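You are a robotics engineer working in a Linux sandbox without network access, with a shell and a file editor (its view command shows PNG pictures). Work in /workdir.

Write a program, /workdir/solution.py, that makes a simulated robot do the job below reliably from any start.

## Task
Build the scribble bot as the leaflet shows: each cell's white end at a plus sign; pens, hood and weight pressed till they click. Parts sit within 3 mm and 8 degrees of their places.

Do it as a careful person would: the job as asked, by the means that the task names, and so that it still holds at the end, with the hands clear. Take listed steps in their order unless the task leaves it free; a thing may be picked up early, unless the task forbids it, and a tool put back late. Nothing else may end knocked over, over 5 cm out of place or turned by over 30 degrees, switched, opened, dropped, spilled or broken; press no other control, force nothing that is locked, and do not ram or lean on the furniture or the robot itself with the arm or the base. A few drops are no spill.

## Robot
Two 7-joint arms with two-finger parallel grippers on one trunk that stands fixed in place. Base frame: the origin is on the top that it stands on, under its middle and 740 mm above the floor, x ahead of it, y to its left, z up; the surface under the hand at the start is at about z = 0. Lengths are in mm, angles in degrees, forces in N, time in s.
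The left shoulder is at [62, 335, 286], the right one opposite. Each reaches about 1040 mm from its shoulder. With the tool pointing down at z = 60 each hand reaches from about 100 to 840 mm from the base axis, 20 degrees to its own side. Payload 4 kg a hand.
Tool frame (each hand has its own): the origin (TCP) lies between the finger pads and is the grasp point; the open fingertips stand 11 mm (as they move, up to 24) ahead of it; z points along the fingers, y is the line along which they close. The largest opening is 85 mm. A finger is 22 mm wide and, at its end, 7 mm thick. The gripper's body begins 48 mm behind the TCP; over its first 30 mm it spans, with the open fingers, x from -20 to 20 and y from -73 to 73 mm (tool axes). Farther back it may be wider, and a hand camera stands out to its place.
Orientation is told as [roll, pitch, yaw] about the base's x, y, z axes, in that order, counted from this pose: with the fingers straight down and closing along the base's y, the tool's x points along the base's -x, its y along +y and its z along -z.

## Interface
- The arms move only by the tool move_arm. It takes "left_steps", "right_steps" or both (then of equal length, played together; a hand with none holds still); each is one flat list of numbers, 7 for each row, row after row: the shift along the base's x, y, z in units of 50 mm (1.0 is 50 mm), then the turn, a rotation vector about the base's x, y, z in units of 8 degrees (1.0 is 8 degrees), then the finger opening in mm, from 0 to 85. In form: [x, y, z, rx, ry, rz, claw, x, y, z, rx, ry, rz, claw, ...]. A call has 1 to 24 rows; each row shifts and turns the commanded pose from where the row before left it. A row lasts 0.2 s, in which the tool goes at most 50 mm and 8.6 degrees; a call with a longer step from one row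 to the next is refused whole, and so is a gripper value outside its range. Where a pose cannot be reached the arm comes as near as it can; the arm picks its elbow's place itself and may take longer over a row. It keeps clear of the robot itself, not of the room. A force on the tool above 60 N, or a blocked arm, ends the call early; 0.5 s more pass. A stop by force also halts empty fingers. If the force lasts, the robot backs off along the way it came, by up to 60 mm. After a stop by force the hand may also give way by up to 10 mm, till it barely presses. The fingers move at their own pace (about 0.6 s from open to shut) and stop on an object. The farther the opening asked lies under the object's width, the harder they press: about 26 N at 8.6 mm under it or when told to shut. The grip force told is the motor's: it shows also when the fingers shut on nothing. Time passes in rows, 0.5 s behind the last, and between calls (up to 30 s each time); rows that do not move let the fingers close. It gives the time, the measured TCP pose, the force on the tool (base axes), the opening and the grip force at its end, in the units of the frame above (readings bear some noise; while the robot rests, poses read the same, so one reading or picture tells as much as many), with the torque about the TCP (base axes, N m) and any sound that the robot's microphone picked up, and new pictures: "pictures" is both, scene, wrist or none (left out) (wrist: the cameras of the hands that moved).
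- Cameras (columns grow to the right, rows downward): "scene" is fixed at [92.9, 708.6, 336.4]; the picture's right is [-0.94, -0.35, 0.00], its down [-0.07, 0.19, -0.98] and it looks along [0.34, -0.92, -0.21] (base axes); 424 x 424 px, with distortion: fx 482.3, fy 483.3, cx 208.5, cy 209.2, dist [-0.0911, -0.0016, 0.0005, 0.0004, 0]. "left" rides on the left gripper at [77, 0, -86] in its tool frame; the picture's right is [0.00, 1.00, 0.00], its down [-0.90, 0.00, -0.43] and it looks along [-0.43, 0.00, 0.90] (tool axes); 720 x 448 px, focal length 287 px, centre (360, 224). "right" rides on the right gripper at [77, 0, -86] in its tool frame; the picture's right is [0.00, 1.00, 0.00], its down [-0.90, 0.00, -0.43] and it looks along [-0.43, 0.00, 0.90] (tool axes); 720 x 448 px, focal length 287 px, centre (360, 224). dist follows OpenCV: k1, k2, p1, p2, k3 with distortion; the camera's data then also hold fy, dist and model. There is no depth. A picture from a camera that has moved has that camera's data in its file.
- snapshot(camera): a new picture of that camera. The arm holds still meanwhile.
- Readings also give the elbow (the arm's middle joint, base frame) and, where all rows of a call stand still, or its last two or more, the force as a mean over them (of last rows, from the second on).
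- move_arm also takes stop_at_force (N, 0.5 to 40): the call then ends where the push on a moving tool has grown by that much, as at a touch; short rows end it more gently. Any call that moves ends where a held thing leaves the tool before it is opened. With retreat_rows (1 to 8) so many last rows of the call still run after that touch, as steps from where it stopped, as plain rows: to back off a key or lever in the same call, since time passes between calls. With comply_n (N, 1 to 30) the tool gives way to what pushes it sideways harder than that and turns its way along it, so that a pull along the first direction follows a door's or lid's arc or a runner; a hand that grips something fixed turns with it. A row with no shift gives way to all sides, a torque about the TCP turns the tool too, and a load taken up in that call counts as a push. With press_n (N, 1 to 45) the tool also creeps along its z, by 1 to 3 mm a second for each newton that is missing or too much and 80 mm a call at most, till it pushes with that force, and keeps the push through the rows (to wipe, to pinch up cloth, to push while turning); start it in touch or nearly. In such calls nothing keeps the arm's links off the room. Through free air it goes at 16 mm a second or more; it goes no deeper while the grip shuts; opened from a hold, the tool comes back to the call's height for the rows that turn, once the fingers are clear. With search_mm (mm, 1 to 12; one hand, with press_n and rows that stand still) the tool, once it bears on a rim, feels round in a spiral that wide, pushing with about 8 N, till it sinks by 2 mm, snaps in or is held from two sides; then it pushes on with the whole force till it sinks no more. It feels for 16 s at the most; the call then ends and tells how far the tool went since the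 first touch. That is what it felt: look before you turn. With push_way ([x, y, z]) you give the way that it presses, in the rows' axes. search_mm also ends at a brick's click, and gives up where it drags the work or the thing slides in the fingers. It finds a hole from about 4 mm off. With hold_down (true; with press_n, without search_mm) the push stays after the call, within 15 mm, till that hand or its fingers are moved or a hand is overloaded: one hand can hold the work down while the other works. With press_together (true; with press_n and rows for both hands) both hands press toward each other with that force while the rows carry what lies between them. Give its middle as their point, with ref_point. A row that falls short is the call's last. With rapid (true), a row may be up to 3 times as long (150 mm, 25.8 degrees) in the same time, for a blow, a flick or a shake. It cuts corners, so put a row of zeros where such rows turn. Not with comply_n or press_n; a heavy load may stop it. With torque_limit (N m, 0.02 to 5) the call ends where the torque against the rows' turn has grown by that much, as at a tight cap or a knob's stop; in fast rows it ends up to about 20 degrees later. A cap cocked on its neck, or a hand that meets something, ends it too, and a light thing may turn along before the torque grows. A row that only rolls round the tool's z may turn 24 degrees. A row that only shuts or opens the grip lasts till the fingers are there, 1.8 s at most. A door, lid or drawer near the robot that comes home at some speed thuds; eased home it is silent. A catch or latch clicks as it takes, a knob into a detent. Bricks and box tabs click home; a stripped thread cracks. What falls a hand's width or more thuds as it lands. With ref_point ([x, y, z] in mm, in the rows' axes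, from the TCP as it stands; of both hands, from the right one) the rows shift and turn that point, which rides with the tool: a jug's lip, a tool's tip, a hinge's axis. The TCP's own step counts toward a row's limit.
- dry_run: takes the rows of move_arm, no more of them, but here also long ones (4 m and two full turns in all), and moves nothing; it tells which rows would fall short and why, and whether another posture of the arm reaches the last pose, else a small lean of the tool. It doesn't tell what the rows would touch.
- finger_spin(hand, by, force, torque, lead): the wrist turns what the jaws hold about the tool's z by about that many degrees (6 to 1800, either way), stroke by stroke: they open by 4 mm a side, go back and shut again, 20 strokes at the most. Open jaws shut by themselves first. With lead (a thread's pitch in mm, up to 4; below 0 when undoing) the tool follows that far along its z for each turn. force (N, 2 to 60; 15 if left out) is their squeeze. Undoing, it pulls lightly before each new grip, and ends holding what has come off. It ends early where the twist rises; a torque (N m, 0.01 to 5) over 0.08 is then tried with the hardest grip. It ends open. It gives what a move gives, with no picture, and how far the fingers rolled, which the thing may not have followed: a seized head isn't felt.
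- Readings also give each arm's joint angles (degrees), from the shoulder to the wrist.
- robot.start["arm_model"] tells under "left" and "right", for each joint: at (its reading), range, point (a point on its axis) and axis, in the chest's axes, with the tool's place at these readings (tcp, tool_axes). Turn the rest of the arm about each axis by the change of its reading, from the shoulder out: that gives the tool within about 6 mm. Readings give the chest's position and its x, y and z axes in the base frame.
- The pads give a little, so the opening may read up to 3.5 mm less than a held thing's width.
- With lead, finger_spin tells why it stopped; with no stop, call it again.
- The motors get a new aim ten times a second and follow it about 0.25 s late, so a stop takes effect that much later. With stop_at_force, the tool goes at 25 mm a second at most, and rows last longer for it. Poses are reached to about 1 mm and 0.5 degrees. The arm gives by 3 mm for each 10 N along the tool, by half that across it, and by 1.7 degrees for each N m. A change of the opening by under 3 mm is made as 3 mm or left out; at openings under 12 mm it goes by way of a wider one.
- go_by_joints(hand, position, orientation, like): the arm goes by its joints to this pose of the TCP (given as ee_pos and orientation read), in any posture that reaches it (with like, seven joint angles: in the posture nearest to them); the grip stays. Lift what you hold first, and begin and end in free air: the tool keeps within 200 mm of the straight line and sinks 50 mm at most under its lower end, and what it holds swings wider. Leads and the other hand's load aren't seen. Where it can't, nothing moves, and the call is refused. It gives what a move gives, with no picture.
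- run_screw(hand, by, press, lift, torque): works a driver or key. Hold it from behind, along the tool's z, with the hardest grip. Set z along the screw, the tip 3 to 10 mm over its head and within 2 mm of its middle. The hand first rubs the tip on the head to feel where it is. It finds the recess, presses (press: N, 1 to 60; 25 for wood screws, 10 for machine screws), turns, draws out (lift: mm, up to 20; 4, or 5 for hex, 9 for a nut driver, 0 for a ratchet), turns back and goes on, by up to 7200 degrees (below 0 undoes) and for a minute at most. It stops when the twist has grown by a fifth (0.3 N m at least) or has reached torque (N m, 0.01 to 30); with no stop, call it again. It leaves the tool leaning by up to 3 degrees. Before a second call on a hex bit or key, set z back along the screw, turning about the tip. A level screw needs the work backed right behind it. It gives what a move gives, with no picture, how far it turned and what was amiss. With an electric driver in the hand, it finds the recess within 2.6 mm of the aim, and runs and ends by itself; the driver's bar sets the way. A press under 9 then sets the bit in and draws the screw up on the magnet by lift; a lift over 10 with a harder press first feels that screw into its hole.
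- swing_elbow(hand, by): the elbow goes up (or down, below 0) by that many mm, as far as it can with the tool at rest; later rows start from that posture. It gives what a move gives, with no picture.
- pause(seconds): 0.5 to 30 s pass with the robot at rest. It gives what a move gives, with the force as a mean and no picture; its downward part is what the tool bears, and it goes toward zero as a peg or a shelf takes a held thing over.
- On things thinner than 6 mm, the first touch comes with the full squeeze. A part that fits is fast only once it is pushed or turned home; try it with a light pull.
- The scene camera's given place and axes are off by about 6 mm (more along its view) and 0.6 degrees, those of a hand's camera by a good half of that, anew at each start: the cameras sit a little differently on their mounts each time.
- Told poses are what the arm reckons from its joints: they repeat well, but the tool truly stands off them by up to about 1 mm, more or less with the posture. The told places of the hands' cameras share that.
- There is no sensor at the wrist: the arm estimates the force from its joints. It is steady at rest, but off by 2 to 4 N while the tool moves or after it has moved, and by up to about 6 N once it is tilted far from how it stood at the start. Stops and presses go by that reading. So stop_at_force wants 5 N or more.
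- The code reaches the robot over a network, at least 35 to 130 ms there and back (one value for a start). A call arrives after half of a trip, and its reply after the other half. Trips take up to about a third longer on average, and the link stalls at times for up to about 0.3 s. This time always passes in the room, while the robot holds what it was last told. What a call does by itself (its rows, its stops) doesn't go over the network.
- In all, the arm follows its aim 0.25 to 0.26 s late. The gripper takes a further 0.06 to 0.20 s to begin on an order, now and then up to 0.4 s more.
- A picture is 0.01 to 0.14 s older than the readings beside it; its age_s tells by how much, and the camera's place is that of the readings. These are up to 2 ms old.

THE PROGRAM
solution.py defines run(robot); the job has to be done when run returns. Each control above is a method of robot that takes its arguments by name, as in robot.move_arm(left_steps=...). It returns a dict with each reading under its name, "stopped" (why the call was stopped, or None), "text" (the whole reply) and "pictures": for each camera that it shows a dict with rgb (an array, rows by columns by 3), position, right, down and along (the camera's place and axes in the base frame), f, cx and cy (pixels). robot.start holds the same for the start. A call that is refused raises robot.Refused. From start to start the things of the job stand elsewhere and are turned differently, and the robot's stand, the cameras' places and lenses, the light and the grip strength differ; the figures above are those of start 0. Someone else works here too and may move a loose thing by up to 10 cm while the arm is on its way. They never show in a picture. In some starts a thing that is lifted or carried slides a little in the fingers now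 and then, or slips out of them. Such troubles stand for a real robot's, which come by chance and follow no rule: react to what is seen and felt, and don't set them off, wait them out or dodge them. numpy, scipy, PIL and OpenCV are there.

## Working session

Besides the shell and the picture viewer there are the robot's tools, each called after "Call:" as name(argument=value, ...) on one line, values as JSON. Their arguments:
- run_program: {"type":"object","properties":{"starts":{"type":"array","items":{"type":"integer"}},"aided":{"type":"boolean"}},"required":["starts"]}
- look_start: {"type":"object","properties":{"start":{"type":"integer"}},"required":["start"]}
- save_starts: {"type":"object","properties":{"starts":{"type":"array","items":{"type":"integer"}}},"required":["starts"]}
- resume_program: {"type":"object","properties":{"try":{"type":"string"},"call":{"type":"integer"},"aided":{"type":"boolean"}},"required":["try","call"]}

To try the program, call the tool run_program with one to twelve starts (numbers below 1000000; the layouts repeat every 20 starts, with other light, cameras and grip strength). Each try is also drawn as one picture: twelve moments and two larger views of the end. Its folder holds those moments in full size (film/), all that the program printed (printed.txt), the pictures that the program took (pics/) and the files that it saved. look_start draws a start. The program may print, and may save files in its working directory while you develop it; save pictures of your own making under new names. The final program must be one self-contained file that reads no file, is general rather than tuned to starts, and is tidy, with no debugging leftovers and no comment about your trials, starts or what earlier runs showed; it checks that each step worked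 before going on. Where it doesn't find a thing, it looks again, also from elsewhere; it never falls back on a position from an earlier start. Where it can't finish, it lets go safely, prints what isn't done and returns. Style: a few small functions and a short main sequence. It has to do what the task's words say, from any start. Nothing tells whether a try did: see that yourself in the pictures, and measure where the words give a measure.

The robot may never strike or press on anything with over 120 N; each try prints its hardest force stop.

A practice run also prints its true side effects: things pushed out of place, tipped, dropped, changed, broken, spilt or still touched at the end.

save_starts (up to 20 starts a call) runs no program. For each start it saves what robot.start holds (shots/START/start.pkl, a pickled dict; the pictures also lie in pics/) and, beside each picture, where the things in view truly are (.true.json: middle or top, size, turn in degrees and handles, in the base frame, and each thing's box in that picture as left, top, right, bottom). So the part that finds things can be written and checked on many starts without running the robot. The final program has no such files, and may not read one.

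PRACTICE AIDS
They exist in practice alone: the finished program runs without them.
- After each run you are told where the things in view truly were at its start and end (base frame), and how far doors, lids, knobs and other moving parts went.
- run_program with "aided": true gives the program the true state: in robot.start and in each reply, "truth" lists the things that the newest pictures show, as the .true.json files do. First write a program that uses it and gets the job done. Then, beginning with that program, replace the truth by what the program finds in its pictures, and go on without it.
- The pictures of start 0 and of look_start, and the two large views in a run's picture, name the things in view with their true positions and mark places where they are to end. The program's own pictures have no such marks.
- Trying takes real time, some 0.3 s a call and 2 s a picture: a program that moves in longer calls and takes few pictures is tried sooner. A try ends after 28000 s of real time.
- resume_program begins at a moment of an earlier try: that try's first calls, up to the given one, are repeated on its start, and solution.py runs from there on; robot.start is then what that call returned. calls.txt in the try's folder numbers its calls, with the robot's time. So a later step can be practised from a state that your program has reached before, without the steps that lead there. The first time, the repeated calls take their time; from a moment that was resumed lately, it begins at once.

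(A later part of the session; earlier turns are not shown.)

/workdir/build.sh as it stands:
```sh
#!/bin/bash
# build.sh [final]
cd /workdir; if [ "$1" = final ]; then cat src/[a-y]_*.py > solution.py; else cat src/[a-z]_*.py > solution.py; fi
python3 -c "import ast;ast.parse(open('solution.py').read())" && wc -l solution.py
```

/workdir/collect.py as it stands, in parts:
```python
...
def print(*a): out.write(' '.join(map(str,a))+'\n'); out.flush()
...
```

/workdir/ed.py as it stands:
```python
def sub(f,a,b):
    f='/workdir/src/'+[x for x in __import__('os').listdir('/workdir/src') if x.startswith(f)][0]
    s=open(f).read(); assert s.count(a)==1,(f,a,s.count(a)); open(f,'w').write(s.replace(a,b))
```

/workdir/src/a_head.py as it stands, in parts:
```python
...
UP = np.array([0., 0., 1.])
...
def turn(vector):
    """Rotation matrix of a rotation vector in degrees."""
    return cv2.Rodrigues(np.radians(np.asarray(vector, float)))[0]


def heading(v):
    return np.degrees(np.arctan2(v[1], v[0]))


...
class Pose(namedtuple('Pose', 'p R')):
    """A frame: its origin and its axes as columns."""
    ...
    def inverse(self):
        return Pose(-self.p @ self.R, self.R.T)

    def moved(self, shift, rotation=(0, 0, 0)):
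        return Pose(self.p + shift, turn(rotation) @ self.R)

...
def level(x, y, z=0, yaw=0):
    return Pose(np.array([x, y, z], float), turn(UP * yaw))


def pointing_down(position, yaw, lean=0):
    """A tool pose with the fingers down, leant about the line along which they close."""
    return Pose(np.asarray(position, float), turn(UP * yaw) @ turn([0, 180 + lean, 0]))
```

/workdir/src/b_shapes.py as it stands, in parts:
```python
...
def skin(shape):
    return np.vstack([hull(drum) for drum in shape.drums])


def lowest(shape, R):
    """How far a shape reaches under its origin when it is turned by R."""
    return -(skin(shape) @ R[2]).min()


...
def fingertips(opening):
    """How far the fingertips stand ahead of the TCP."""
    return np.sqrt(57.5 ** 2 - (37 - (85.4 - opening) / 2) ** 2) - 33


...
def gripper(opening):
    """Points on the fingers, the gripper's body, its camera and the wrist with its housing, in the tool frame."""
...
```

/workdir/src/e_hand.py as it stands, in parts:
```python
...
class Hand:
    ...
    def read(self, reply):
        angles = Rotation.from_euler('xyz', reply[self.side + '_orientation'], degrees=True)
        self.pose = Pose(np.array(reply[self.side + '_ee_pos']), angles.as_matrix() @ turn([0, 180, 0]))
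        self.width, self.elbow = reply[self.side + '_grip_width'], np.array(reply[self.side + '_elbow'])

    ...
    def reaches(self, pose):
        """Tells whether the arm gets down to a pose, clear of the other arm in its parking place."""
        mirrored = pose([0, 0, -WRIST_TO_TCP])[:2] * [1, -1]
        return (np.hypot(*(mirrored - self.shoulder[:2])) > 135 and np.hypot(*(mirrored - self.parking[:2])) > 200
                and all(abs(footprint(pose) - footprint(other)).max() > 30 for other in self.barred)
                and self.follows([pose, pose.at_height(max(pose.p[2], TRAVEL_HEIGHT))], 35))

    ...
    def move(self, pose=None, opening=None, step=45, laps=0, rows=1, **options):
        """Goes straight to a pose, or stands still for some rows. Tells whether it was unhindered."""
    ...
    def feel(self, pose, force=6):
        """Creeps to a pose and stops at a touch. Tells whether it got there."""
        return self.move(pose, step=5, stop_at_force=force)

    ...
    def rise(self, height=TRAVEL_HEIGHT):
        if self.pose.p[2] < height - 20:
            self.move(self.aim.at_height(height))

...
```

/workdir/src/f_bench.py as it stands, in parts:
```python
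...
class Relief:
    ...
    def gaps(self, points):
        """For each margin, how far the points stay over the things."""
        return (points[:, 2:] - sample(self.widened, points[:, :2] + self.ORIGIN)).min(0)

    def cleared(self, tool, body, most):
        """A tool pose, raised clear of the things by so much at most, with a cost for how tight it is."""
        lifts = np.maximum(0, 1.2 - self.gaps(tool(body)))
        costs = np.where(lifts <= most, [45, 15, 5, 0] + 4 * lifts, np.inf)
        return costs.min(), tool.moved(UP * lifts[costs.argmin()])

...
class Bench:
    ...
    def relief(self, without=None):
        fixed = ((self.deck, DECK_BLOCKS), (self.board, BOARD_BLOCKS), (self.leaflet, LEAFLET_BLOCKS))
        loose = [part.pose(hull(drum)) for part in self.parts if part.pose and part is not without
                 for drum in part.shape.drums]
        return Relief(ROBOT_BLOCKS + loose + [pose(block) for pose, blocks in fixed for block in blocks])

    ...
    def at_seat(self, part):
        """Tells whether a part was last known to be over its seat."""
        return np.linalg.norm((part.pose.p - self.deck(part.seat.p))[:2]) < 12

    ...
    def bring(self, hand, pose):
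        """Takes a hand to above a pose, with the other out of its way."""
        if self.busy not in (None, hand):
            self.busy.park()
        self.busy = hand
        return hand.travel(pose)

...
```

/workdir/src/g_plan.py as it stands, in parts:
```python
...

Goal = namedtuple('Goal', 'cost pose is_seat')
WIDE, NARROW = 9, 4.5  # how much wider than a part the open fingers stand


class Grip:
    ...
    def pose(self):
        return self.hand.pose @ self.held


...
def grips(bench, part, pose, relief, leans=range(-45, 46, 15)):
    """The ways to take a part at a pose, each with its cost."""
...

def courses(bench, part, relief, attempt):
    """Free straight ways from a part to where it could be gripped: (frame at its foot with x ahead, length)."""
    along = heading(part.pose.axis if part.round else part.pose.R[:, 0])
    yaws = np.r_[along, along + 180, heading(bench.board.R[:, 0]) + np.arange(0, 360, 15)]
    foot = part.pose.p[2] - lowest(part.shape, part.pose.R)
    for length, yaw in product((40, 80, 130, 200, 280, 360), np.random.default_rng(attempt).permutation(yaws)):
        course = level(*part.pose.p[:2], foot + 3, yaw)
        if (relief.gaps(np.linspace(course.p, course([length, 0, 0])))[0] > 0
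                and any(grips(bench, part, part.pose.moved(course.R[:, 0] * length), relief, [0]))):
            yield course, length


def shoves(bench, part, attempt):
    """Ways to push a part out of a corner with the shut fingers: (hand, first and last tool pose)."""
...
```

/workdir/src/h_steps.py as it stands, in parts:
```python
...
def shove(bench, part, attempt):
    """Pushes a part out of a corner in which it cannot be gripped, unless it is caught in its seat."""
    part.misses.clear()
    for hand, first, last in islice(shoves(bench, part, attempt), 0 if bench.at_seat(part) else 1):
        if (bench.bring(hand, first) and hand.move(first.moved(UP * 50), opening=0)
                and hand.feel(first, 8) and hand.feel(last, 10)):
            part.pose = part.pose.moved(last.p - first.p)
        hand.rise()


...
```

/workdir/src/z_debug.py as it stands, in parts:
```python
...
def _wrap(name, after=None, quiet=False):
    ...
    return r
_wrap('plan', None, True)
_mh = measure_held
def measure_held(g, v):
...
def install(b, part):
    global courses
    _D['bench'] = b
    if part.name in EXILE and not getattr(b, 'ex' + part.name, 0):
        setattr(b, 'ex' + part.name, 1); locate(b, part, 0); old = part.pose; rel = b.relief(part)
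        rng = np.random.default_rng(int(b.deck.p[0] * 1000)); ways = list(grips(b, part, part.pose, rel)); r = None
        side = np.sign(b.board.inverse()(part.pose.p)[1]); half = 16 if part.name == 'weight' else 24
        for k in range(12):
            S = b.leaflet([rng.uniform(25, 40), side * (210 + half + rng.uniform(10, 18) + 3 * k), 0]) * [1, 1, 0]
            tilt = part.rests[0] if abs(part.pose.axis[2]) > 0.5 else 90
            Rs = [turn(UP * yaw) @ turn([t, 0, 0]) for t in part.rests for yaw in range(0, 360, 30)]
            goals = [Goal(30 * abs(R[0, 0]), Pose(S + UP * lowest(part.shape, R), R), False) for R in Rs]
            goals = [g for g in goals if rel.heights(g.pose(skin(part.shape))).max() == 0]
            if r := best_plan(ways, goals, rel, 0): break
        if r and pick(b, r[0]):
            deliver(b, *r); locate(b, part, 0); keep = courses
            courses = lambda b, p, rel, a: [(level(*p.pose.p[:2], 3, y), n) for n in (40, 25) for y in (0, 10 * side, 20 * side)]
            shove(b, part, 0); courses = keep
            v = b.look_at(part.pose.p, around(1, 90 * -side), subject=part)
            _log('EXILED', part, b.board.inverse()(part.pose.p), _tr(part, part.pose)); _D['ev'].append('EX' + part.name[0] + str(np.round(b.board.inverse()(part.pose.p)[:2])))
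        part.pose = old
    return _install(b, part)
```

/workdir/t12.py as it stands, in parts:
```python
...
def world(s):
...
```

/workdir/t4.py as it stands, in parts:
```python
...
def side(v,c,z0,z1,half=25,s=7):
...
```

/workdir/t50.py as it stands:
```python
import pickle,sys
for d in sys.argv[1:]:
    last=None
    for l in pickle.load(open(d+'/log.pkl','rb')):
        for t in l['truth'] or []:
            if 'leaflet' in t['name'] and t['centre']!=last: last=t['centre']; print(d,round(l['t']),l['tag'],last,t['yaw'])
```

```bash
cd /workdir && cat > t52.py <<'E'
from t12 import *
from collections import Counter
b=world(17); b.leaflet=level(454.7,-50.4); p=b.parts[-1]
for q in b.parts[:-1]: q.pose=b.deck@q.seat; q.seated=True
p.pose=Pose(np.array([536,-280,6.]),turn(UP*172)@turn([180,0,0])); relief=b.relief(p); part=p
C=list(courses(b,p,relief,0)); print([(round(heading(c.R[:,0])),l) for c,l in C])
for course,length in C[:3]:
    way, points = course.R[:, 0], course.inverse()(part.pose(skin(part.shape))); out=[]
    for rx,ry,aside,yaw in product(range(-45,46,15),(0,20,-20,40,-40),(0,7,-7,12,-12),range(0,360,45)):
        behind = points[abs(points[:, 1] - aside) < 13, 0].min() - 14
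        tip = course @ pointing_down([behind, aside, 0], yaw) @ Pose(0 * UP, turn([rx,ry,0]))
        tool, lift = tip.moved(-tip.axis * fingertips(0)), np.ptp(points[:, 2]) / 2
        c,f=relief.cleared(tool, gripper(0), lift)
        if c<np.inf:
            swept = np.vstack([gripper(0) + tip.R.T @ way * s for s in range(0, length + 6, 5)])
            c,f=relief.cleared(tool, swept, lift)
            out.append((round(c,0),rx,ry,aside,yaw,[h.side[0] for h in b.hands if h.reaches(f) and h.reaches(f.moved(way*length))]))
    print(round(heading(way)),length,sorted(out)[:14])
E
timeout 300 python t52.py
```

```text
[(-105, 40), (-75, 40), (-90, 40), (-120, 40), (-150, 80), (-45, 80), (-120, 80), (-135, 80), (-165, 80), (-135, 130), (-120, 200), (-135, 200), (-120, 280), (-135, 280)]
-105 40 []
-75 40 []
-90 40 []
```

```bash
cd /workdir && sed -i 's/in C\[:3\]/in [c for c in C if c[1]==80]+[(level(536,-280,3,180),80),(level(536,-280,3,-172),80)]/' t52.py && timeout 400 python t52.py
```

```text
[(-105, 40), (-75, 40), (-90, 40), (-120, 40), (-150, 80), (-45, 80), (-120, 80), (-135, 80), (-165, 80), (-135, 130), (-120, 200), (-135, 200), (-120, 280), (-135, 280)]
-150 80 [(np.float64(28.0), -45, 0, 12, 90, []), (np.float64(inf), -30, 0, 12, 135, []), (np.float64(inf), 30, 0, 12, 315, ['r'])]
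-45 80 []
-120 80 []
-135 80 []
-165 80 [(np.float64(20.0), -30, 0, 12, 135, []), (np.float64(20.0), 30, 0, 12, 315, []), (np.float64(27.0), -30, 0, 7, 135, []), (np.float64(27.0), 30, 0, 7, 315, []), (np.float64(28.0), 45, 0, 7, 270, []), (np.float64(28.0), 45, 0, 12, 270, []), (np.float64(33.0), -45, 0, 7, 90, []), (np.float64(58.0), -45, 0, 12, 90, [])]
180 80 [(np.float64(7.0), -30, 0, 7, 135, []), (np.float64(7.0), -30, 0, 12, 135, []), (np.float64(7.0), 30, 0, 7, 315, []), (np.float64(7.0), 30, 0, 12, 315, []), (np.float64(20.0), -15, 20, 12, 135, []), (np.float64(21.0), -15, -20, 0, 225, ['r']), (np.float64(21.0), -15, -20, 7, 225, ['r']), (np.float64(30.0), -45, 0, 0, 135, []), (np.float64(35.0), -30, 0, -7, 180, ['r']), (np.float64(36.0), 0, 40, 7, 45, []), (np.float64(38.0), -15, -20, 12, 225, ['r']), (np.float64(52.0), -30, 0, 0, 135, []), (np.float64(52.0), 30, 0, 0, 315, []), (np.float64(68.0), -30, 0, 0, 180, ['r'])]
-172 80 [(np.float64(12.0), -30, 0, 7, 135, []), (np.float64(12.0), 30, 0, 7, 315, []), (np.float64(19.0), -30, 0, 12, 135, []), (np.float64(19.0), 30, 0, 12, 315, []), (np.float64(20.0), -15, 20, 12, 135, []), (np.float64(35.0), -30, 0, 0, 180, ['r']), (np.float64(60.0), -15, 20, 7, 135, []), (np.float64(64.0), -15, -20, 0, 225, ['r']), (np.float64(64.0), 45, 0, 7, 270, []), (np.float64(69.0), 45, 0, 12, 270, [])]
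```

```bash
cd /workdir && python - <<'E'
from ed import sub
s=open('src/g_plan.py').read()
i=s.index('def courses(')
s=s[:i]+'''def courses(bench, part, relief, length):
    """Free ways of a length from a part: what a grip at their end costs, and a frame at its foot with x ahead."""
    along = heading(part.pose.axis if part.round else part.pose.R[:, 0])
    foot = part.pose.p[2] - lowest(part.shape, part.pose.R)
    for yaw in np.r_[along, along + 180, heading(bench.board.R[:, 0]) + np.arange(0, 360, 15)]:
        course = level(*part.pose.p[:2], foot + 3, yaw)
        if relief.gaps(np.linspace(course.p, course([length, 0, 0])))[0] > 0:
            ways = list(grips(bench, part, part.pose.moved(course.R[:, 0] * length), relief, (0, -15, 15)))
            if ways:
                yield min(cost for cost, _ in ways), course


def pushes(bench, part, relief, course, length):
    """The ways to push a part along a course with the shut fingers, each with its cost."""
    way, points = course.R[:, 0], course.inverse()(part.pose(skin(part.shape)))
    for roll, lean, aside, yaw in product((0, 15, -15, 30, -30), (0, 20, -20), (0, 7, -7), range(0, 360, 90)):
        behind = points[abs(points[:, 1] - aside) < 13, 0].min() - 14
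        tip = course @ pointing_down([behind, aside, 0], yaw) @ Pose(0 * UP, turn([roll, lean, 0]))
        tool, lift = tip.moved(-tip.axis * fingertips(0)), np.ptp(points[:, 2]) / 2
        hands = [hand for hand in bench.hands if hand.reaches(tool) and hand.reaches(tool.moved(way * length))]
        if hands and relief.cleared(tool, gripper(0), lift)[0] < np.inf:
            swept = np.vstack([gripper(0) + tip.R.T @ way * s for s in range(0, length + 6, 5)])
            cost, first = relief.cleared(tool, swept, lift)
            for hand in hands if cost < np.inf else ():
                effort = bench.effort(hand, first.p) / 2 + np.hypot(roll, lean) / 2 + 2 * abs(aside)
                yield cost + effort, Push(hand, first, first.moved(way * (length + 5)))


def plan_push(bench, part, attempt):
    """The cheapest push that takes a part out of a corner, or None. Later attempts vary the choice."""
    relief, chance, options = bench.relief(part), np.random.default_rng(attempt), []
    for length in (40, 80, 130, 200, 280, 360):
        for onward, course in courses(bench, part, relief, length):
            extra = (onward + length) / 2 + 10 * attempt * chance.random()
            options += [(cost + extra, push) for cost, push in pushes(bench, part, relief, course, length)]
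        if options and length > 40:
            return min(options, key=itemgetter(0))[1]
'''
open('src/g_plan.py','w').write(s)
sub('g',"""Goal = namedtuple('Goal', 'cost pose is_seat')
""","""Goal = namedtuple('Goal', 'cost pose is_seat')
Push = namedtuple('Push', 'hand first last')  # the tool's poses at its two ends
""")
sub('h','''    for hand, first, last in islice(shoves(bench, part, attempt), 0 if bench.at_seat(part) else 1):
        if (bench.bring(hand, first) and hand.move(first.moved(UP * 50), opening=0)
                and hand.feel(first, 8) and hand.feel(last, 10)):
            part.pose = part.pose.moved(last.p - first.p)
        hand.rise()
''','''    push = None if bench.at_seat(part) else plan_push(bench, part, attempt)
    if push:
        hand, first, last = push
        hand.move(opening=0)
        if bench.bring(hand, first) and hand.move(first.moved(UP * 50)) and hand.feel(first, 8) and hand.feel(last, 10):
            part.pose = part.pose.moved(last.p - first.p)
        hand.rise()
''')
sub('z',"""            courses = lambda b, p, rel, a: [(level(*p.pose.p[:2], 3, y), n) for n in (40, 25) for y in (0, 10 * side, 20 * side)]
""","""            courses = lambda b, p, rel, n: [(abs(y), level(*p.pose.p[:2], 3, y)) for y in (0, 10 * side, 20 * side) if n == 40]
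""")
sub('z',"_wrap('plan', None, True)\n","_wrap('plan', None, True); _wrap('plan_push', None, True)\n")
E
cat > t45.py <<'E'
from t12 import *
b=world(17); b.leaflet=level(454.7,-50.4); p=b.parts[-1]
for q in b.parts[:-1]: q.pose=b.deck@q.seat; q.seated=True
p0=p.pose
for x,y,R in [(256,-239,p0.R),(256,-230,turn(UP*172)@turn([180,0,0])),(242,-238,turn(UP*9)@turn([90,0,0])),(266,-245,p0.R),(236,-229,p0.R),(290,-260,p0.R)]:
    p.pose=Pose(b.board([x,y,lowest(p.shape,R)]),R); t=time.time(); rel=b.relief(p)
    n=len(list(grips(b,p,p.pose,rel))); r=plan_push(b,p,0)
    print(x,y,'grips',n,r and (r[0].side,b.board.inverse()(r[1].p),r[1].axis,r[1].R[:,0],r[2].p-r[1].p,rel.gaps(r[1](gripper(0)))),'%.1fs'%(time.time()-t),flush=True)
E
timeout 560 python t45.py; awk 'length>120{print FILENAME": "FNR}' src/[a-y]*.py
```

```text
256 -239 grips 0 ('right', array([ 275.63, -242.84,   28.64]), array([ 0.17,  0.39, -0.91]), array([0.84, 0.43, 0.34]), array([-73.61, -42.5 ,   0.  ]), array([   1.2 ,  -99.84, -133.29, -136.67])) 3.2s
256 -230 grips 0 ('right', array([ 285.55, -235.11,   28.9 ]), array([ 0.  ,  0.5 , -0.87]), array([-1.,  0., -0.]), array([-45.,   0.,   0.]), array([   1.2 ,    1.2 , -203.54, -217.7 ])) 4.0s
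242 -238 grips 0 ('right', array([ 272.82, -238.29,   30.13]), array([-0.08,  0.49, -0.87]), array([-0.99, -0.16, -0.  ]), array([-44.45,  -7.04,   0.  ]), array([   2.43,    2.43,    2.43, -180.26])) 3.8s
266 -245 grips 0 None 3.7s
236 -229 grips 0 ('right', array([ 256.74, -241.11,   29.66]), array([ 0.  ,  0.5 , -0.87]), array([-1.,  0., -0.]), array([-45.,   0.,   0.]), array([ 1.96,  1.2 , -5.05, -5.05])) 3.8s
290 -260 grips 0 ('right', array([ 313.54, -260.18,   26.89]), array([-0.07,  0.25, -0.97]), array([-0.97, -0.26, -0.  ]), array([-82.1, -22. ,   0. ]), array([   1.69,    1.69, -873.33, -897.48])) 2.7s
```

```bash
cd /workdir && grep -h "^TIGHT\|^DROPS" runs/025_start10/solution.py runs/024_start1/solution.py; sed -i "s/^EXILE = .*/EXILE = ('weight', 'motor')/; s/^TIGHT = .*/TIGHT = ('cell', 'red pen')/" src/z_debug.py && ./build.sh
```

```text
DROPS = 0
TIGHT = ('cell', 'motor', 'hood', 'green pen', 'red pen', 'weight')
DROPS = 0
TIGHT = ('cell', 'green pen', 'blue pen', 'red pen', 'weight')
1449 solution.py
```

Call:
run_program(starts=[57,17,12,11,5,14], aided=true)

```text
start 57: the program ran to its end; ended at 3462 s after 1810 calls; force stops 0; side effects: none; picture: runs/039_start57/film.png
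truly, at the start (base frame, mm): round cell middle [196.0, 214.0, 19.0], turned 111.0 degrees; round cell middle [187.0, 131.0, 19.0], turned 178.0 degrees; shaker motor middle [382.0, 53.0, 41.0], turned 42.0 degrees; red felt pen middle [335.0, 215.0, 57.0], turned -90.0 degrees; blue felt pen middle [335.0, 160.0, 57.0], turned -90.0 degrees; green felt pen middle [335.0, 105.0, 57.0], turned -90.0 degrees; motor hood middle [185.0, -222.0, 29.0], turned 18.0 degrees; wobble weight middle [446.0, -298.0, 7.0], turned 93.0 degrees; green club t-shirt middle [569.0, 360.0, 35.0], its own corners (two of the hem, then the upper outer ends) [[488.0, 365.0, 2.0], [564.0, 383.0, 1.0], [585.0, 262.0, 1.0], [508.0, 433.0, 3.0]], the middle of its top edge [661.0, 308.0, 2.0], 17% lying open; bot deck middle [280.0, -57.0, 71.0], turned -90.0 degrees; bot leaflet middle [550.0, -50.0, 133.0], turned -90.0 degrees; blue project board middle [280.0, -50.0, 31.0], turned -90.0 degrees
truly, at the end (base frame, mm): round cell middle [264.0, -18.0, 69.0], turned -90.0 degrees; round cell middle [296.0, -18.0, 69.0], turned 90.0 degrees; shaker motor middle [281.0, -72.0, 91.0], turned 83.0 degrees; red felt pen middle [232.0, -2.0, 59.0], turned 158.0 degrees; blue felt pen middle [328.0, -2.0, 59.0], turned -76.0 degrees; green felt pen middle [280.0, -112.0, 59.0], turned -151.0 degrees; motor hood middle [280.0, -72.0, 93.0], turned 48.0 degrees; wobble weight middle [281.0, -81.0, 118.0], turned -89.0 degrees; bot deck middle [280.0, -57.0, 71.0], turned -90.0 degrees; green club t-shirt middle [569.0, 360.0, 35.0], its own corners (two of the hem, then the upper outer ends) [[488.0, 365.0, 2.0], [564.0, 383.0, 1.0], [585.0, 262.0, 1.0], [508.0, 433.0, 3.0]], the middle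 of its top edge [661.0, 308.0, 2.0], 17% lying open; blue project board middle [280.0, -50.0, 31.0], turned -90.0 degrees; bot leaflet middle [550.0, -50.0, 133.0], turned -90.0 degrees
The cell slipped from the fingers.
The cell slipped from the fingers.
The cell slipped from the fingers.
The motor slipped from the fingers.
The motor slipped from the fingers.
The motor slipped from the fingers.
The red pen slipped from the fingers.
The weight slipped from the fingers.
The weight slipped from the fingers.
The weight slipped from the fingers.
The scribble bot is built.
t=3462 cpu=432 views=251 wall=162 248:left the insert:cell@251 in_seat:cell@293 pick:cell@355 Dc swl 872:left the EXm[252. 257.] 1263:reach 1398:heard: thud 1451:left the swr 1636:left the set_down:motor@1649 Dr 2664:heard: thud EXw[ 201. -321.] 3014:heard: thud 3130:heard: thud

start 17: the program ran to its end; ended at 2987 s after 1501 calls; force stops 0; side effects: none; picture: runs/039_start17/film.png
truly, at the start (base frame, mm): round cell middle [196.0, 214.0, 19.0], turned 111.0 degrees; round cell middle [187.0, 131.0, 19.0], turned 178.0 degrees; shaker motor middle [382.0, 53.0, 41.0], turned 42.0 degrees; red felt pen middle [335.0, 215.0, 57.0], turned -90.0 degrees; blue felt pen middle [335.0, 160.0, 57.0], turned -90.0 degrees; green felt pen middle [335.0, 105.0, 57.0], turned -90.0 degrees; motor hood middle [185.0, -222.0, 29.0], turned 18.0 degrees; wobble weight middle [446.0, -298.0, 7.0], turned 93.0 degrees; bot leaflet middle [550.0, -50.0, 133.0], turned -90.0 degrees; bot deck middle [280.0, -57.0, 71.0], turned -90.0 degrees; green club t-shirt middle [569.0, 360.0, 35.0], its own corners (two of the hem, then the upper outer ends) [[488.0, 365.0, 2.0], [564.0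, 383.0, 1.0], [585.0, 262.0, 1.0], [508.0, 433.0, 3.0]], the middle of its top edge [661.0, 308.0, 2.0], 17% lying open; blue project board middle [280.0, -50.0, 31.0], turned -90.0 degrees
truly, at the end (base frame, mm): round cell middle [265.0, -18.0, 69.0], turned -90.0 degrees; round cell middle [296.0, -19.0, 69.0], turned 90.0 degrees; red felt pen middle [232.0, -2.0, 59.0], turned 125.0 degrees; blue felt pen middle [328.0, -2.0, 59.0], turned 1.0 degrees; green felt pen middle [280.0, -112.0, 59.0], turned 169.0 degrees; motor hood middle [280.0, -72.0, 93.0], turned 123.0 degrees; wobble weight middle [549.0, -292.0, 7.0], turned -6.0 degrees; green club t-shirt middle [569.0, 360.0, 35.0], its own corners (two of the hem, then the upper outer ends) [[488.0, 365.0, 2.0], [564.0, 383.0, 1.0], [585.0, 262.0, 1.0], [508.0, 433.0, 3.0]], the middle of its top edge [661.0, 308.0, 2.0], 17% lying open; blue club t-shirt middle [570.0, -462.0, 37.0], its own corners (two of the hem, then the upper outer ends) [[582.0, -530.0, 2.0], [552.0, -485.0, 2.0], [560.0, -352.0, 1.0], [633.0, -476.0, 5.0]], the middle of its top edge [577.0, -425.0, 56.0], 17% lying open; bot leaflet middle [550.0, -50.0, 133.0], turned -90.0 degrees
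The cell slipped from the fingers.
The cell slipped from the fingers.
The red pen slipped from the fingers.
Stopped: the weight could not be seated.
Not done: weight
t=2988 cpu=620 views=209 wall=126 swl Dc pick:cell@305 Dc EXm[254. 244.] 1217:reach Dr swl swl swl swl 2016:reach swr swr EXw[ 243. -257.] pick:weight@2423

start 12: the program ran to its end; ended at 2681 s after 1454 calls; force stops 0; side effects: none; picture: runs/039_start12/film.png
truly, at the start (base frame, mm): round cell middle [212.0, 196.0, 19.0], turned -85.0 degrees; round cell middle [225.0, 60.0, 19.0], turned 115.0 degrees; shaker motor middle [409.0, -130.0, 41.0], turned 78.0 degrees; red felt pen middle [385.0, 265.0, 57.0], turned -90.0 degrees; blue felt pen middle [385.0, 210.0, 57.0], turned -90.0 degrees; green felt pen middle [385.0, 155.0, 57.0], turned -90.0 degrees; motor hood middle [257.0, -73.0, 29.0], turned 42.0 degrees; wobble weight middle [233.0, -281.0, 18.0], turned 3.0 degrees; bot leaflet middle [608.0, -13.0, 133.0], turned -92.0 degrees; bot deck middle [330.0, -7.0, 71.0], turned -90.0 degrees; blue project board middle [330.0, 0.0, 31.0], turned -90.0 degrees; green club t-shirt middle [619.0, 410.0, 35.0], its own corners (two of the hem, then the upper outer ends) [[538.0, 415.0, 2.0], [614.0, 433.0, 1.0], [635.0, 312.0, 1.0], [558.0, 483.0, 3.0]], the middle of its top edge [710.0, 358.0, 2.0], 17% lying open
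truly, at the end (base frame, mm): round cell middle [314.0, 33.0, 69.0], turned -90.0 degrees; round cell middle [346.0, 33.0, 69.0], turned 90.0 degrees; shaker motor middle [330.0, -22.0, 91.0], turned -116.0 degrees; red felt pen middle [282.0, 49.0, 59.0], turned -56.0 degrees; blue felt pen middle [378.0, 48.0, 59.0], turned 178.0 degrees; green felt pen middle [330.0, -62.0, 59.0], turned 103.0 degrees; motor hood middle [330.0, -22.0, 93.0], turned -119.0 degrees; wobble weight middle [330.0, -31.0, 118.0], turned -90.0 degrees; bot deck middle [330.0, -7.0, 71.0], turned -90.0 degrees; blue project board middle [330.0, 0.0, 31.0], turned -90.0 degrees; blue club t-shirt middle [621.0, -411.0, 37.0], its own corners (two of the hem, then the upper outer ends) [[632.0, -479.0, 2.0], [602.0, -435.0, 2.0], [617.0, -302.0, 1.0], [684.0, -426.0, 5.0]], the middle of its top edge [628.0, -374.0, 56.0], 17% lying open; bot leaflet middle [608.0, -13.0, 133.0], turned -92.0 degrees
The cell slipped from the fingers.
The cell slipped from the fingers.
The cell slipped from the fingers.
The motor slipped from the fingers.
The motor slipped from the fingers.
The red pen slipped from the fingers.
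The red pen slipped from the fingers.
The weight slipped from the fingers.
The scribble bot is built.
t=2681 cpu=295 views=199 wall=166 pick:cell@238 Dc 530:heard: thud swr swr Dc pick:cell@828 EXm[ 245. -270.] swr 1310:left the swr 1413:heard: thud swr swr swr Dr 2177:reach 2241:left the 2430:left the EXw[ -50. -250.] swl swl

start 11: the program ran to its end; ended at 2553 s after 1408 calls; force stops 0; side effects: none; picture: runs/039_start11/film.png
truly, at the start (base frame, mm): round cell middle [229.0, 169.0, 19.0], turned 39.0 degrees; round cell middle [202.0, 68.0, 19.0], turned 58.0 degrees; shaker motor middle [511.0, -176.0, 14.0], turned 101.0 degrees; red felt pen middle [385.0, 265.0, 57.0], turned -90.0 degrees; blue felt pen middle [385.0, 210.0, 57.0], turned -90.0 degrees; green felt pen middle [385.0, 155.0, 57.0], turned -90.0 degrees; motor hood middle [213.0, -31.0, 29.0], turned 134.0 degrees; wobble weight middle [457.0, -253.0, 18.0], turned -32.0 degrees; bot deck middle [330.0, -7.0, 71.0], turned -90.0 degrees; bot leaflet middle [607.0, 61.0, 133.0], turned -87.0 degrees; blue project board middle [330.0, 0.0, 31.0], turned -90.0 degrees; green club t-shirt middle [619.0, 410.0, 35.0], its own corners (two of the hem, then the upper outer ends) [[538.0, 415.0, 2.0], [614.0, 433.0, 1.0], [635.0, 312.0, 1.0], [558.0, 483.0, 3.0]], the middle of its top edge [710.0, 358.0, 2.0], 17% lying open; blue club t-shirt middle [620.0, -412.0, 37.0], its own corners (two of the hem, then the upper outer ends) [[632.0, -479.0, 2.0], [602.0, -435.0, 2.0], [611.0, -302.0, 1.0], [684.0, -426.0, 5.0]], the middle of its top edge [627.0, -375.0, 56.0], 17% lying open
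truly, at the end (base frame, mm): round cell middle [347.0, 32.0, 69.0], turned 89.0 degrees; round cell middle [314.0, 32.0, 69.0], turned -91.0 degrees; red felt pen middle [282.0, 49.0, 59.0], turned 85.0 degrees; blue felt pen middle [378.0, 48.0, 59.0], turned -98.0 degrees; green felt pen middle [329.0, -62.0, 59.0], turned 15.0 degrees; motor hood middle [329.0, -22.0, 93.0], turned -93.0 degrees; wobble weight middle [330.0, -30.0, 118.0], turned -85.0 degrees; bot deck middle [330.0, -6.0, 71.0], turned -91.0 degrees; blue project board middle [330.0, 0.0, 31.0], turned -90.0 degrees; green club t-shirt middle [619.0, 410.0, 35.0], its own corners (two of the hem, then the upper outer ends) [[538.0, 415.0, 2.0], [614.0, 433.0, 1.0], [635.0, 312.0, 1.0], [558.0, 483.0, 3.0]], the middle of its top edge [710.0, 358.0, 2.0], 17% lying open; bot leaflet middle [607.0, 61.0, 133.0], turned -87.0 degrees
The cell slipped from the fingers.
The cell slipped from the fingers.
The motor slipped from the fingers.
The red pen slipped from the fingers.
The weight slipped from the fingers.
The scribble bot is built.
t=2553 cpu=287 views=196 wall=107 Dc Dc EXm[ 280. -188.] swr swr swr 1102:left the set_down:motor@1112 swr Dr swl EXw[ 274. -179.] 2364:left the

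start 5: the program ran to its end; ended at 1563 s after 808 calls; force stops 0; side effects: none; picture: runs/039_start5/film.png
truly, at the start (base frame, mm): round cell middle [153.0, 282.0, 19.0], turned -74.0 degrees; round cell middle [151.0, 182.0, 19.0], turned 24.0 degrees; shaker motor middle [395.0, 84.0, 41.0], turned -68.0 degrees; red felt pen middle [335.0, 315.0, 57.0], turned -90.0 degrees; blue felt pen middle [335.0, 260.0, 57.0], turned -90.0 degrees; green felt pen middle [335.0, 205.0, 57.0], turned -90.0 degrees; motor hood middle [418.0, -214.0, 29.0], turned 45.0 degrees; wobble weight middle [224.0, -43.0, 18.0], turned 31.0 degrees; bot deck middle [280.0, 43.0, 71.0], turned -90.0 degrees; bot leaflet middle [557.0, 63.0, 133.0], turned -93.0 degrees; green club t-shirt middle [569.0, 460.0, 35.0], its own corners (two of the hem, then the upper outer ends) [[488.0, 465.0, 2.0], [564.0, 483.0, 1.0], [585.0, 362.0, 1.0], [508.0, 533.0, 3.0]], the middle of its top edge [661.0, 408.0, 2.0], 17% lying open; blue project board middle [280.0, 50.0, 31.0], turned -90.0 degrees
truly, at the end (base frame, mm): round cell middle [265.0, 82.0, 69.0], turned -90.0 degrees; round cell middle [297.0, 82.0, 69.0], turned 90.0 degrees; shaker motor middle [541.0, 280.0, 16.0], turned -157.0 degrees; red felt pen middle [335.0, 315.0, 57.0], turned -90.0 degrees; blue felt pen middle [335.0, 260.0, 57.0], turned -90.0 degrees; green felt pen middle [335.0, 205.0, 57.0], turned -90.0 degrees; motor hood middle [418.0, -214.0, 29.0], turned 45.0 degrees; wobble weight middle [224.0, -43.0, 18.0], turned 31.0 degrees; blue club t-shirt middle [570.0, -362.0, 37.0], its own corners (two of the hem, then the upper outer ends) [[582.0, -430.0, 2.0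], [552.0, -385.0, 2.0], [560.0, -252.0, 1.0], [633.0, -376.0, 5.0]], the middle of its top edge [577.0, -325.0, 56.0], 17% lying open; bot leaflet middle [557.0, 63.0, 133.0], turned -93.0 degrees; green club t-shirt middle [569.0, 460.0, 35.0], its own corners (two of the hem, then the upper outer ends) [[488.0, 465.0, 2.0], [564.0, 483.0, 1.0], [585.0, 362.0, 1.0], [508.0, 533.0, 3.0]], the middle of its top edge [661.0, 408.0, 2.0], 17% lying open; bot deck middle [280.0, 43.0, 71.0], turned -90.0 degrees
The cell slipped from the fingers.
The cell slipped from the fingers.
Stopped: the motor could not be seated.
Not done: motor, hood, green pen, blue pen, red pen, weight
t=1563 cpu=328 views=123 wall=178 254:heard: thud insert:cell@266 in_seat:cell@316 534:left the set_down:cell@542 EXm[280. 266.]

start 14: the program ran to its end; ended at 2835 s after 1461 calls; force stops 0; side effects: none; picture: runs/039_start14/film.png
truly, at the start (base frame, mm): round cell middle [373.0, 220.0, 19.0], turned -109.0 degrees; round cell middle [309.0, 197.0, 19.0], turned -86.0 degrees; shaker motor middle [260.0, -186.0, 41.0], turned 62.0 degrees; red felt pen middle [335.0, 215.0, 57.0], turned -90.0 degrees; blue felt pen middle [335.0, 160.0, 57.0], turned -90.0 degrees; green felt pen middle [335.0, 105.0, 57.0], turned -90.0 degrees; motor hood middle [150.0, -267.0, 29.0], turned 82.0 degrees; wobble weight middle [205.0, -2.0, 18.0], turned 119.0 degrees; bot leaflet middle [550.0, -56.0, 133.0], turned -90.0 degrees; bot deck middle [280.0, -57.0, 71.0], turned -90.0 degrees; blue club t-shirt middle [570.0, -462.0, 37.0], its own corners (two of the hem, then the upper outer ends) [[583.0, -529.0, 2.0], [552.0, -485.0, 2.0], [561.0, -352.0, 1.0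], [634.0, -476.0, 5.0]], the middle of its top edge [577.0, -425.0, 56.0], 17% lying open; blue project board middle [280.0, -50.0, 31.0], turned -90.0 degrees
truly, at the end (base frame, mm): round cell middle [264.0, -18.0, 69.0], turned -91.0 degrees; round cell middle [296.0, -17.0, 69.0], turned 90.0 degrees; red felt pen middle [232.0, -1.0, 59.0], turned -76.0 degrees; blue felt pen middle [328.0, -2.0, 59.0], turned -106.0 degrees; green felt pen middle [280.0, -112.0, 59.0], turned 136.0 degrees; motor hood middle [280.0, -72.0, 93.0], turned 140.0 degrees; wobble weight middle [280.0, -81.0, 118.0], turned -90.0 degrees; bot deck middle [280.0, -56.0, 71.0], turned -90.0 degrees; green club t-shirt middle [569.0, 360.0, 35.0], its own corners (two of the hem, then the upper outer ends) [[488.0, 365.0, 2.0], [564.0, 383.0, 1.0], [585.0, 262.0, 1.0], [508.0, 433.0, 3.0]], the middle of its top edge [660.0, 308.0, 2.0], 17% lying open; blue project board middle [280.0, -50.0, 31.0], turned -90.0 degrees; bot leaflet middle [537.0, -53.0, 133.0], turned -93.0 degrees
The cell slipped from the fingers.
The cell slipped from the fingers.
The red pen slipped from the fingers.
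The scribble bot is built.
t=2835 cpu=404 views=200 wall=196 pick:cell@258 Dc pick:cell@550 swr swr swl Dc swl swl swl EXm[ 259. -267.] swr swr swr swl swl swl swl Dr swl swl swl swl 2196:reach EXw[243. 230.]
```

```bash
cd /workdir; python t50.py runs/039_start14; G='EXILED\|update ->\|plan ->\|plan_push ->\|pick \|TOUCH\|survey ->\|stop_at\|lastlook'; echo == 17; awk '/EXILED weight/{f=1} f' runs/039_start17/out.txt | grep "$G" | cut -c1-230 | head -14; awk '$1>2405 && $1<2428' runs/039_start17/out.txt | cut -c1-150;  echo == 5; awk '/EXILED/{f=1} f' runs/039_start5/out.txt | grep "$G" | cut -c1-230 | head -8; echo == 11; awk '$1>2380' runs/039_start11/out.txt | grep "plan ->\|measure_held\|TOUCH\|shown_in\|snap\|line_up ->" | cut -c1-230 | head -14
```

```text
runs/039_start14 20 calibrate [550.0, -56.0, 133.0] -90.0
runs/039_start14 1334 locate [537.0, -53.0, 133.0] -93.0
== 17
2259.7 EXILED weight [ 242.7 -256.9    7.4] TRUTH[520.0, -307.0, 7.0] yaw-6.0 tilt91 err[2.4 0.3 0.4]
2288.8   update -> True weight <[ 519.3 -307.1    7.4] ax[  -9 -100    0] hx-5> TRUTH[520.0, -307.0, 7.0] yaw-6.0 tilt91 err[-0.7 -0.1  0.4] (15.8s)
2329.2   update -> True weight <[ 519.3 -307.2    7.4] ax[-11 -99   0] hx-6> TRUTH[520.0, -307.0, 7.0] yaw-6.0 tilt91 err[-0.7 -0.2  0.4] (3.0s)
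2329.2  plan -> [None None]  (16.0s)
2329.2   plan_push -> [right <[ 548.9 -316.7   26.8] ax[  3  26 -97] hx-6> <[ 504.2 -311.9   26.8] ax[  3  26 -97] hx-6>]  (4.3s)
2362.9   #1273 m r [ 548.5 -316.4   26.5] F [2.4 0.  2.1] w 0.00 {'stop_at_force': 8} 
2365.3   #1274 m r [ 503.9 -312.2   26.7] F [ 1.3 -0.5  2.7] w 0.00 {'stop_at_force': 10} 
2390.9   update -> True weight <[ 475.8 -301.5    7.4] ax[-11 -99   0] hx-7> TRUTH[476.0, -301.0, 7.0] yaw-6.0 tilt91 err[-0.2 -0.5  0.4] (4.3s)
2390.9  plan -> [G(right weight w31.5 held<[ 0.   0.3 19.2] ax[ 97   0 -26] hx-90>) Goal(board 186 <[ 229.8 -269.5   19.4] ax[ 87 -50   0] hx60>)]  (16.1s)
2390.9  pick  G(right weight w31.5 held<[ 0.   0.3 19.2] ax[ 97   0 -26] hx-90>)
2422.8   lastlook <[ 473.7 -301.5    7.4] ax[-11 -99   0] hx-6> d [-0.1  1.   0. ] 0.04
2422.8  pick -> False  (0.1s)
2446.1   update -> True weight <[ 548.7 -292.6    7.4] ax[-11 -99   0] hx-6> TRUTH[549.0, -292.0, 7.0] yaw-6.0 tilt91 err[-0.3 -0.6  0.4] (3.4s)
2476.1   update -> True weight <[ 548.6 -292.5    7.4] ax[ -10 -100    0] hx-6> TRUTH[549.0, -292.0, 7.0] yaw-6.0 tilt91 err[-0.4 -0.5  0.4] (1.1s)
2412.6   #1294 m r [ 399.2 -256.3   99.6] F [ 1.2  0.  -0.2] w 40.50  
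2413.9   #1295 m r [ 398.  -256.4  260.3] F [ 0.6 -0.1  1.4] w 40.50  
2420.2   #1296 g r [ 475.8 -306.3  260. ] F [ 1.7 -1.   0.9] w 40.50  
2421.8   #1298 m r [ 475.6 -306.7   75.5] F [ 2.  -2.5  2. ] w 40.50  
2422.8   look v175 right <[ 475.6 -306.8   76.3] ax[  3  25 -97] hx-96>
2422.8   lastlook <[ 473.7 -301.5    7.4] ax[-11 -99   0] hx-6> d [-0.1  1.   0. ] 0.04
2422.8  pick -> False  (0.1s)
2423.7  #1301 m r [ 475.5 -306.8   76.2] F [ 1.5 -0.7  1.4] w 40.50  
2425.4  #1302 m r [ 475.1 -306.2  260.5] F [ 0.6 -1.4 -0.4] w 40.00  
2425.4  locate  weight 2
== 5
 839.4 EXILED motor [280.4 265.5  24.3] TRUTH[541.0, 280.0, 16.0] yaw-157.0 tilt84 err[19.  35.5 12.7]
 867.8   update -> False motor None  (8.1s)
 929.5   survey -> [v71 v72 v73 v74 v75 v76 v77 v78]  (1.4s)
 929.5   update -> False motor None  (9.0s)
 986.2   survey -> [v79 v80 v81 v82 v83 v84 v85 v86]  (1.5s)
 986.2   update -> True motor <[534.6 287.9  24. ] ax[-30 -23  93] hx-45> TRUTH[541.0, 280.0, 16.0] yaw-157.0 tilt84 err[-7.7  6.9 12.1] (9.8s)
1031.5   update -> True motor <[541.4 282.2  13.8] ax[ 45 -89   0] hx27> TRUTH[541.0, 280.0, 16.0] yaw-157.0 tilt84 err[ 2.4 -1.8 -2.2] (9.1s)
1031.5  plan -> [None None]  (3.3s)
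== 11
2415.2  plan -> [G(right weight w13.5 held<[-9. -0. 20.] ax[   0    0 -100] hx-180>) Goal(seat 0 <[329.2 -31.1 118. ] ax[  0   0 100] hx-90>)]  (0.2s)
2447.5     measure_held -> None <[-9.8  0.3 19.7] ax[   0    0 -100] hx180> m0.81 TRUTH[331.0, -32.0, 161.0] yaw-85.0 tilt2 err[-1.1  0.7  0. ] (0.2s)
2449.8     measure_held -> None <[-9.8  0.3 19.9] ax[  -1    0 -100] hx180> m0.84 TRUTH[330.0, -31.0, 138.0] yaw-86.0 tilt2 err[-0.7  1.   0.3] (0.2s)
2449.8    line_up -> <[328.5 -20.4 137.7] ax[   0   -1 -100] hx90>  (0.6s)
2452.6    #1356 m r [328.5 -19.6 138.9] F [-1.3 -0.9  1.9] w 14.00 {'stop_at_force': 6} TOUCH
2479.2   shown_in_seat -> True weight d[0.6 1.  1. ] rot[0.7 0.4 5.5] m1.00 TRUTH[330.0, -30.0, 119.0] yaw-85.0 tilt0 err[-0.7  0.6  0. ] (0.2s)
2485.5    #1375 m r [329.2 -21.2 149.1] F [-0.1 -0.6  1.6] w 0.00 {'stop_at_force': 6} TOUCH
2488.3    #1377 m r [329.3 -21.  147.4] F [-4.4 -6.7 27.9] w 0.00 {'press_n': 28} heard: snap
2521.7  shown_in_seat -> True cell d[ 0.8 -1.3 -0.6] rot[ 1.6 -0.1  0.7] m0.94 TRUTH[347.0, 32.0, 69.0] yaw89.0 tilt0 err[-1.  -0.2 -0.6] (0.1s)
2521.7  shown_in_seat -> True cell d[ 0.6  0.6 -0.1] rot[-0.3 -0.  -0.1] m0.93 TRUTH[314.0, 32.0, 69.0] yaw-91.0 tilt54 err[-0.2  2.1 -0.1] (0.1s)
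2521.7  shown_in_seat -> True hood d[ 0.1 -0.1  0.1] rot[-1.  -0.  -6.7] m0.63 TRUTH[329.0, -22.0, 93.0] yaw-93.0 tilt0 err[-0.2  1.  -0.4] (0.1s)
2521.7  shown_in_seat -> True green pen d[ 0.9 -0.4  0.1] rot[-0.8 -1.4 -0.2] m0.70 TRUTH[329.0, -62.0, 59.0] yaw15.0 tilt0 err[0.2 0.7 0.1] (0.1s)
2521.7  shown_in_seat -> True blue pen d[ 0.3 -0.5 -0.3] rot[-0.3 -0.1 -0.3] m0.86 TRUTH[378.0, 48.0, 59.0] yaw-98.0 tilt0 err[-0.3  0.6 -0.3] (0.1s)
2521.7  shown_in_seat -> True red pen d[ 0.6 -0.1  0.2] rot[ 0.4 -0.9 -0. ] m0.77 TRUTH[282.0, 49.0, 59.0] yaw85.0 tilt0 err[0.  1.  0.2] (0.1s)
```

```bash
cd /workdir && G='EXILED\|update ->\|plan_push ->\|pick \|TOUCH\|stop_at'; awk '$1>1020 && $1<1400' runs/039_start14/out.txt | grep "$G" | cut -c1-200 | head -22; cat > t52.py <<'E'
from t12 import *
from collections import Counter
b=world(17); b.leaflet=level(454.7,-50.4); p=b.parts[-1]; part=p
for q in b.parts[:-1]: q.pose=b.deck@q.seat; q.seated=True
for P in [Pose(np.array([548.6,-292.5,7.4]),turn(UP*-6)@turn([90,0,0])),Pose(np.array([546,-295,7.4]),p.pose.R)]:
  p.pose=P; relief=b.relief(p); print(P.p)
  for _,course in courses(b,p,relief,80):
    length=80
    way, points = course.R[:, 0], course.inverse()(part.pose(skin(part.shape))); out=[]; free=0
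    for rx,ry,aside,yaw in product((0,15,-15,22,-22,30,-30),(0,20,-20,35,-35),(0,7,-7),range(0,360,45)):
        behind = points[abs(points[:, 1] - aside) < 13, 0].min() - 14
        tip = course @ pointing_down([behind, aside, 0], yaw) @ Pose(0 * UP, turn([rx,ry,0]))
        tool, lift = tip.moved(-tip.axis * fingertips(0)), np.ptp(points[:, 2]) / 2
        c,f=relief.cleared(tool, gripper(0), lift)
        if c<np.inf:
            swept = np.vstack([gripper(0) + tip.R.T @ way * s for s in range(0, length + 6, 5)])
            c,f=relief.cleared(tool, swept, lift); free+=c<np.inf
            hs=[h.side[0] for h in b.hands if h.reaches(f) and h.reaches(f.moved(way*length))]
            if hs and c<np.inf: out.append((int(c),rx,ry,aside,yaw))
    if free: print(' ',round(heading(way)),'free',free,sorted(out)[:8])
E
timeout 300 python t52.py
```

```text
1025.5    #544 m r [263.6 -17.4  88.6] F [-0.7 -1.   0.3] w 14.10 {'stop_at_force': 6} TOUCH
1102.8  update -> True motor <[ 260.2 -184.8   36.3] ax[  0   0 100] hx-6> TRUTH[260.0, -186.0, 41.0] yaw62.0 tilt0 err[ 0.2  1.2 -0.3] (8.9s)
1102.8 pick  G(right motor w27.6 held<[ 0.   0.  25.9] ax[   0    0 -100] hx-174>)
1131.4  #585 m r [ 260.6 -184.8   62.1] F [-0.8 -2.2 -0.1] w 37.20 {'stop_at_force': 8} 
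1132.5 pick -> True  (0.1s)
1150.1   #601 m r [ 493.7 -308.3   50.2] F [-0.1 -3.4 -0.3] w 27.50 {'stop_at_force': 6} 
1184.4  update -> True motor <[ 494.5 -308.6   24.3] ax[  0   0 100] hx97> TRUTH[493.0, -309.0, 29.0] yaw159.0 tilt0 err[ 1.5  0.4 -0.3] (8.2s)
1184.4  plan_push -> [right <[ 466.1 -310.    26.4] ax[  4  25 -97] hx-10> <[ 510.4 -317.8   26.4] ax[  4  25 -97] hx-10>]  (0.7s)
1205.5  #626 m r [ 465.5 -310.    25.8] F [-2.3 -1.4 -0.7] w 0.00 {'stop_at_force': 8} 
1208.1  #627 m r [ 510.2 -317.1   26.1] F [-1.6 -2.3 -0.4] w 0.00 {'stop_at_force': 10} 
1215.0 EXILED motor [ 258.6 -267.4   24.3] TRUTH[521.0, -277.0, 16.0] yaw158.0 tilt85 err[ 17.8 -39.4  12.7]
1257.0   update -> True motor <[ 509.2 -277.1   13.8] ax[  0 100   0] hx-180> TRUTH[521.0, -277.0, 16.0] yaw158.0 tilt85 err[-11.8   4.3  -2.2] (6.8s)
1291.5   update -> True motor <[ 520.3 -280.4   13.8] ax[43 90  0] hx155> TRUTH[521.0, -277.0, 16.0] yaw158.0 tilt85 err[ 1.2  0.6 -2.2] (9.0s)
1291.5   plan_push -> [right <[ 554.8 -292.5   35.9] ax[  0  50 -87] hx0> <[ 469.8 -292.5   35.9] ax[  0  50 -87] hx0>]  (3.5s)
1319.1   #676 m r [ 554.8 -292.1   35.7] F [-1.3 -1.6  2.5] w 0.00 {'stop_at_force': 8} 
1323.0   #677 m r [ 472.4 -293.1   37.7] F [ 5.  -4.5 -1. ] w 0.00 {'stop_at_force': 10} 
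1352.2   update -> True motor <[ 525.9 -325.6   15.8] ax[ 68  73 -11] hx137> TRUTH[529.0, -322.0, 14.0] yaw-38.0 tilt90 err[-0.2 -0.4  1.3] (6.3s)
1381.9   update -> True motor <[ 527.2 -325.2   13.8] ax[63 78  0] hx141> TRUTH[529.0, -322.0, 14.0] yaw-38.0 tilt90 err[ 1.   0.2 -0.2] (2.3s)
1381.9  pick  G(right motor w27.6 held<[14.7  0.  13.3] ax[-97   0  26] hx90>)
[ 548.6 -292.5    7.4]
  174 free 13 [(20, -15, -20, -7, 225)]
  165 free 5 []
  180 free 23 [(18, -22, 0, -7, 180), (18, -22, 0, 0, 180), (63, -15, -20, -7, 225)]
  -165 free 10 [(48, 22, 0, 7, 315), (71, -22, -20, -7, 180), (71, 22, 20, -7, 0)]
[ 546.  -295.     7.4]
  165 free 13 []
  180 free 36 [(8, -22, 0, -7, 180), (21, -15, -20, -7, 225), (48, -22, 0, 0, 180), (68, -15, -20, 0, 225), (68, 15, 20, 0, 45)]
  -165 free 12 [(18, 22, 0, 7, 315), (48, -22, 0, 0, 180)]
  -150 free 3 []
  -135 free 2 []
```

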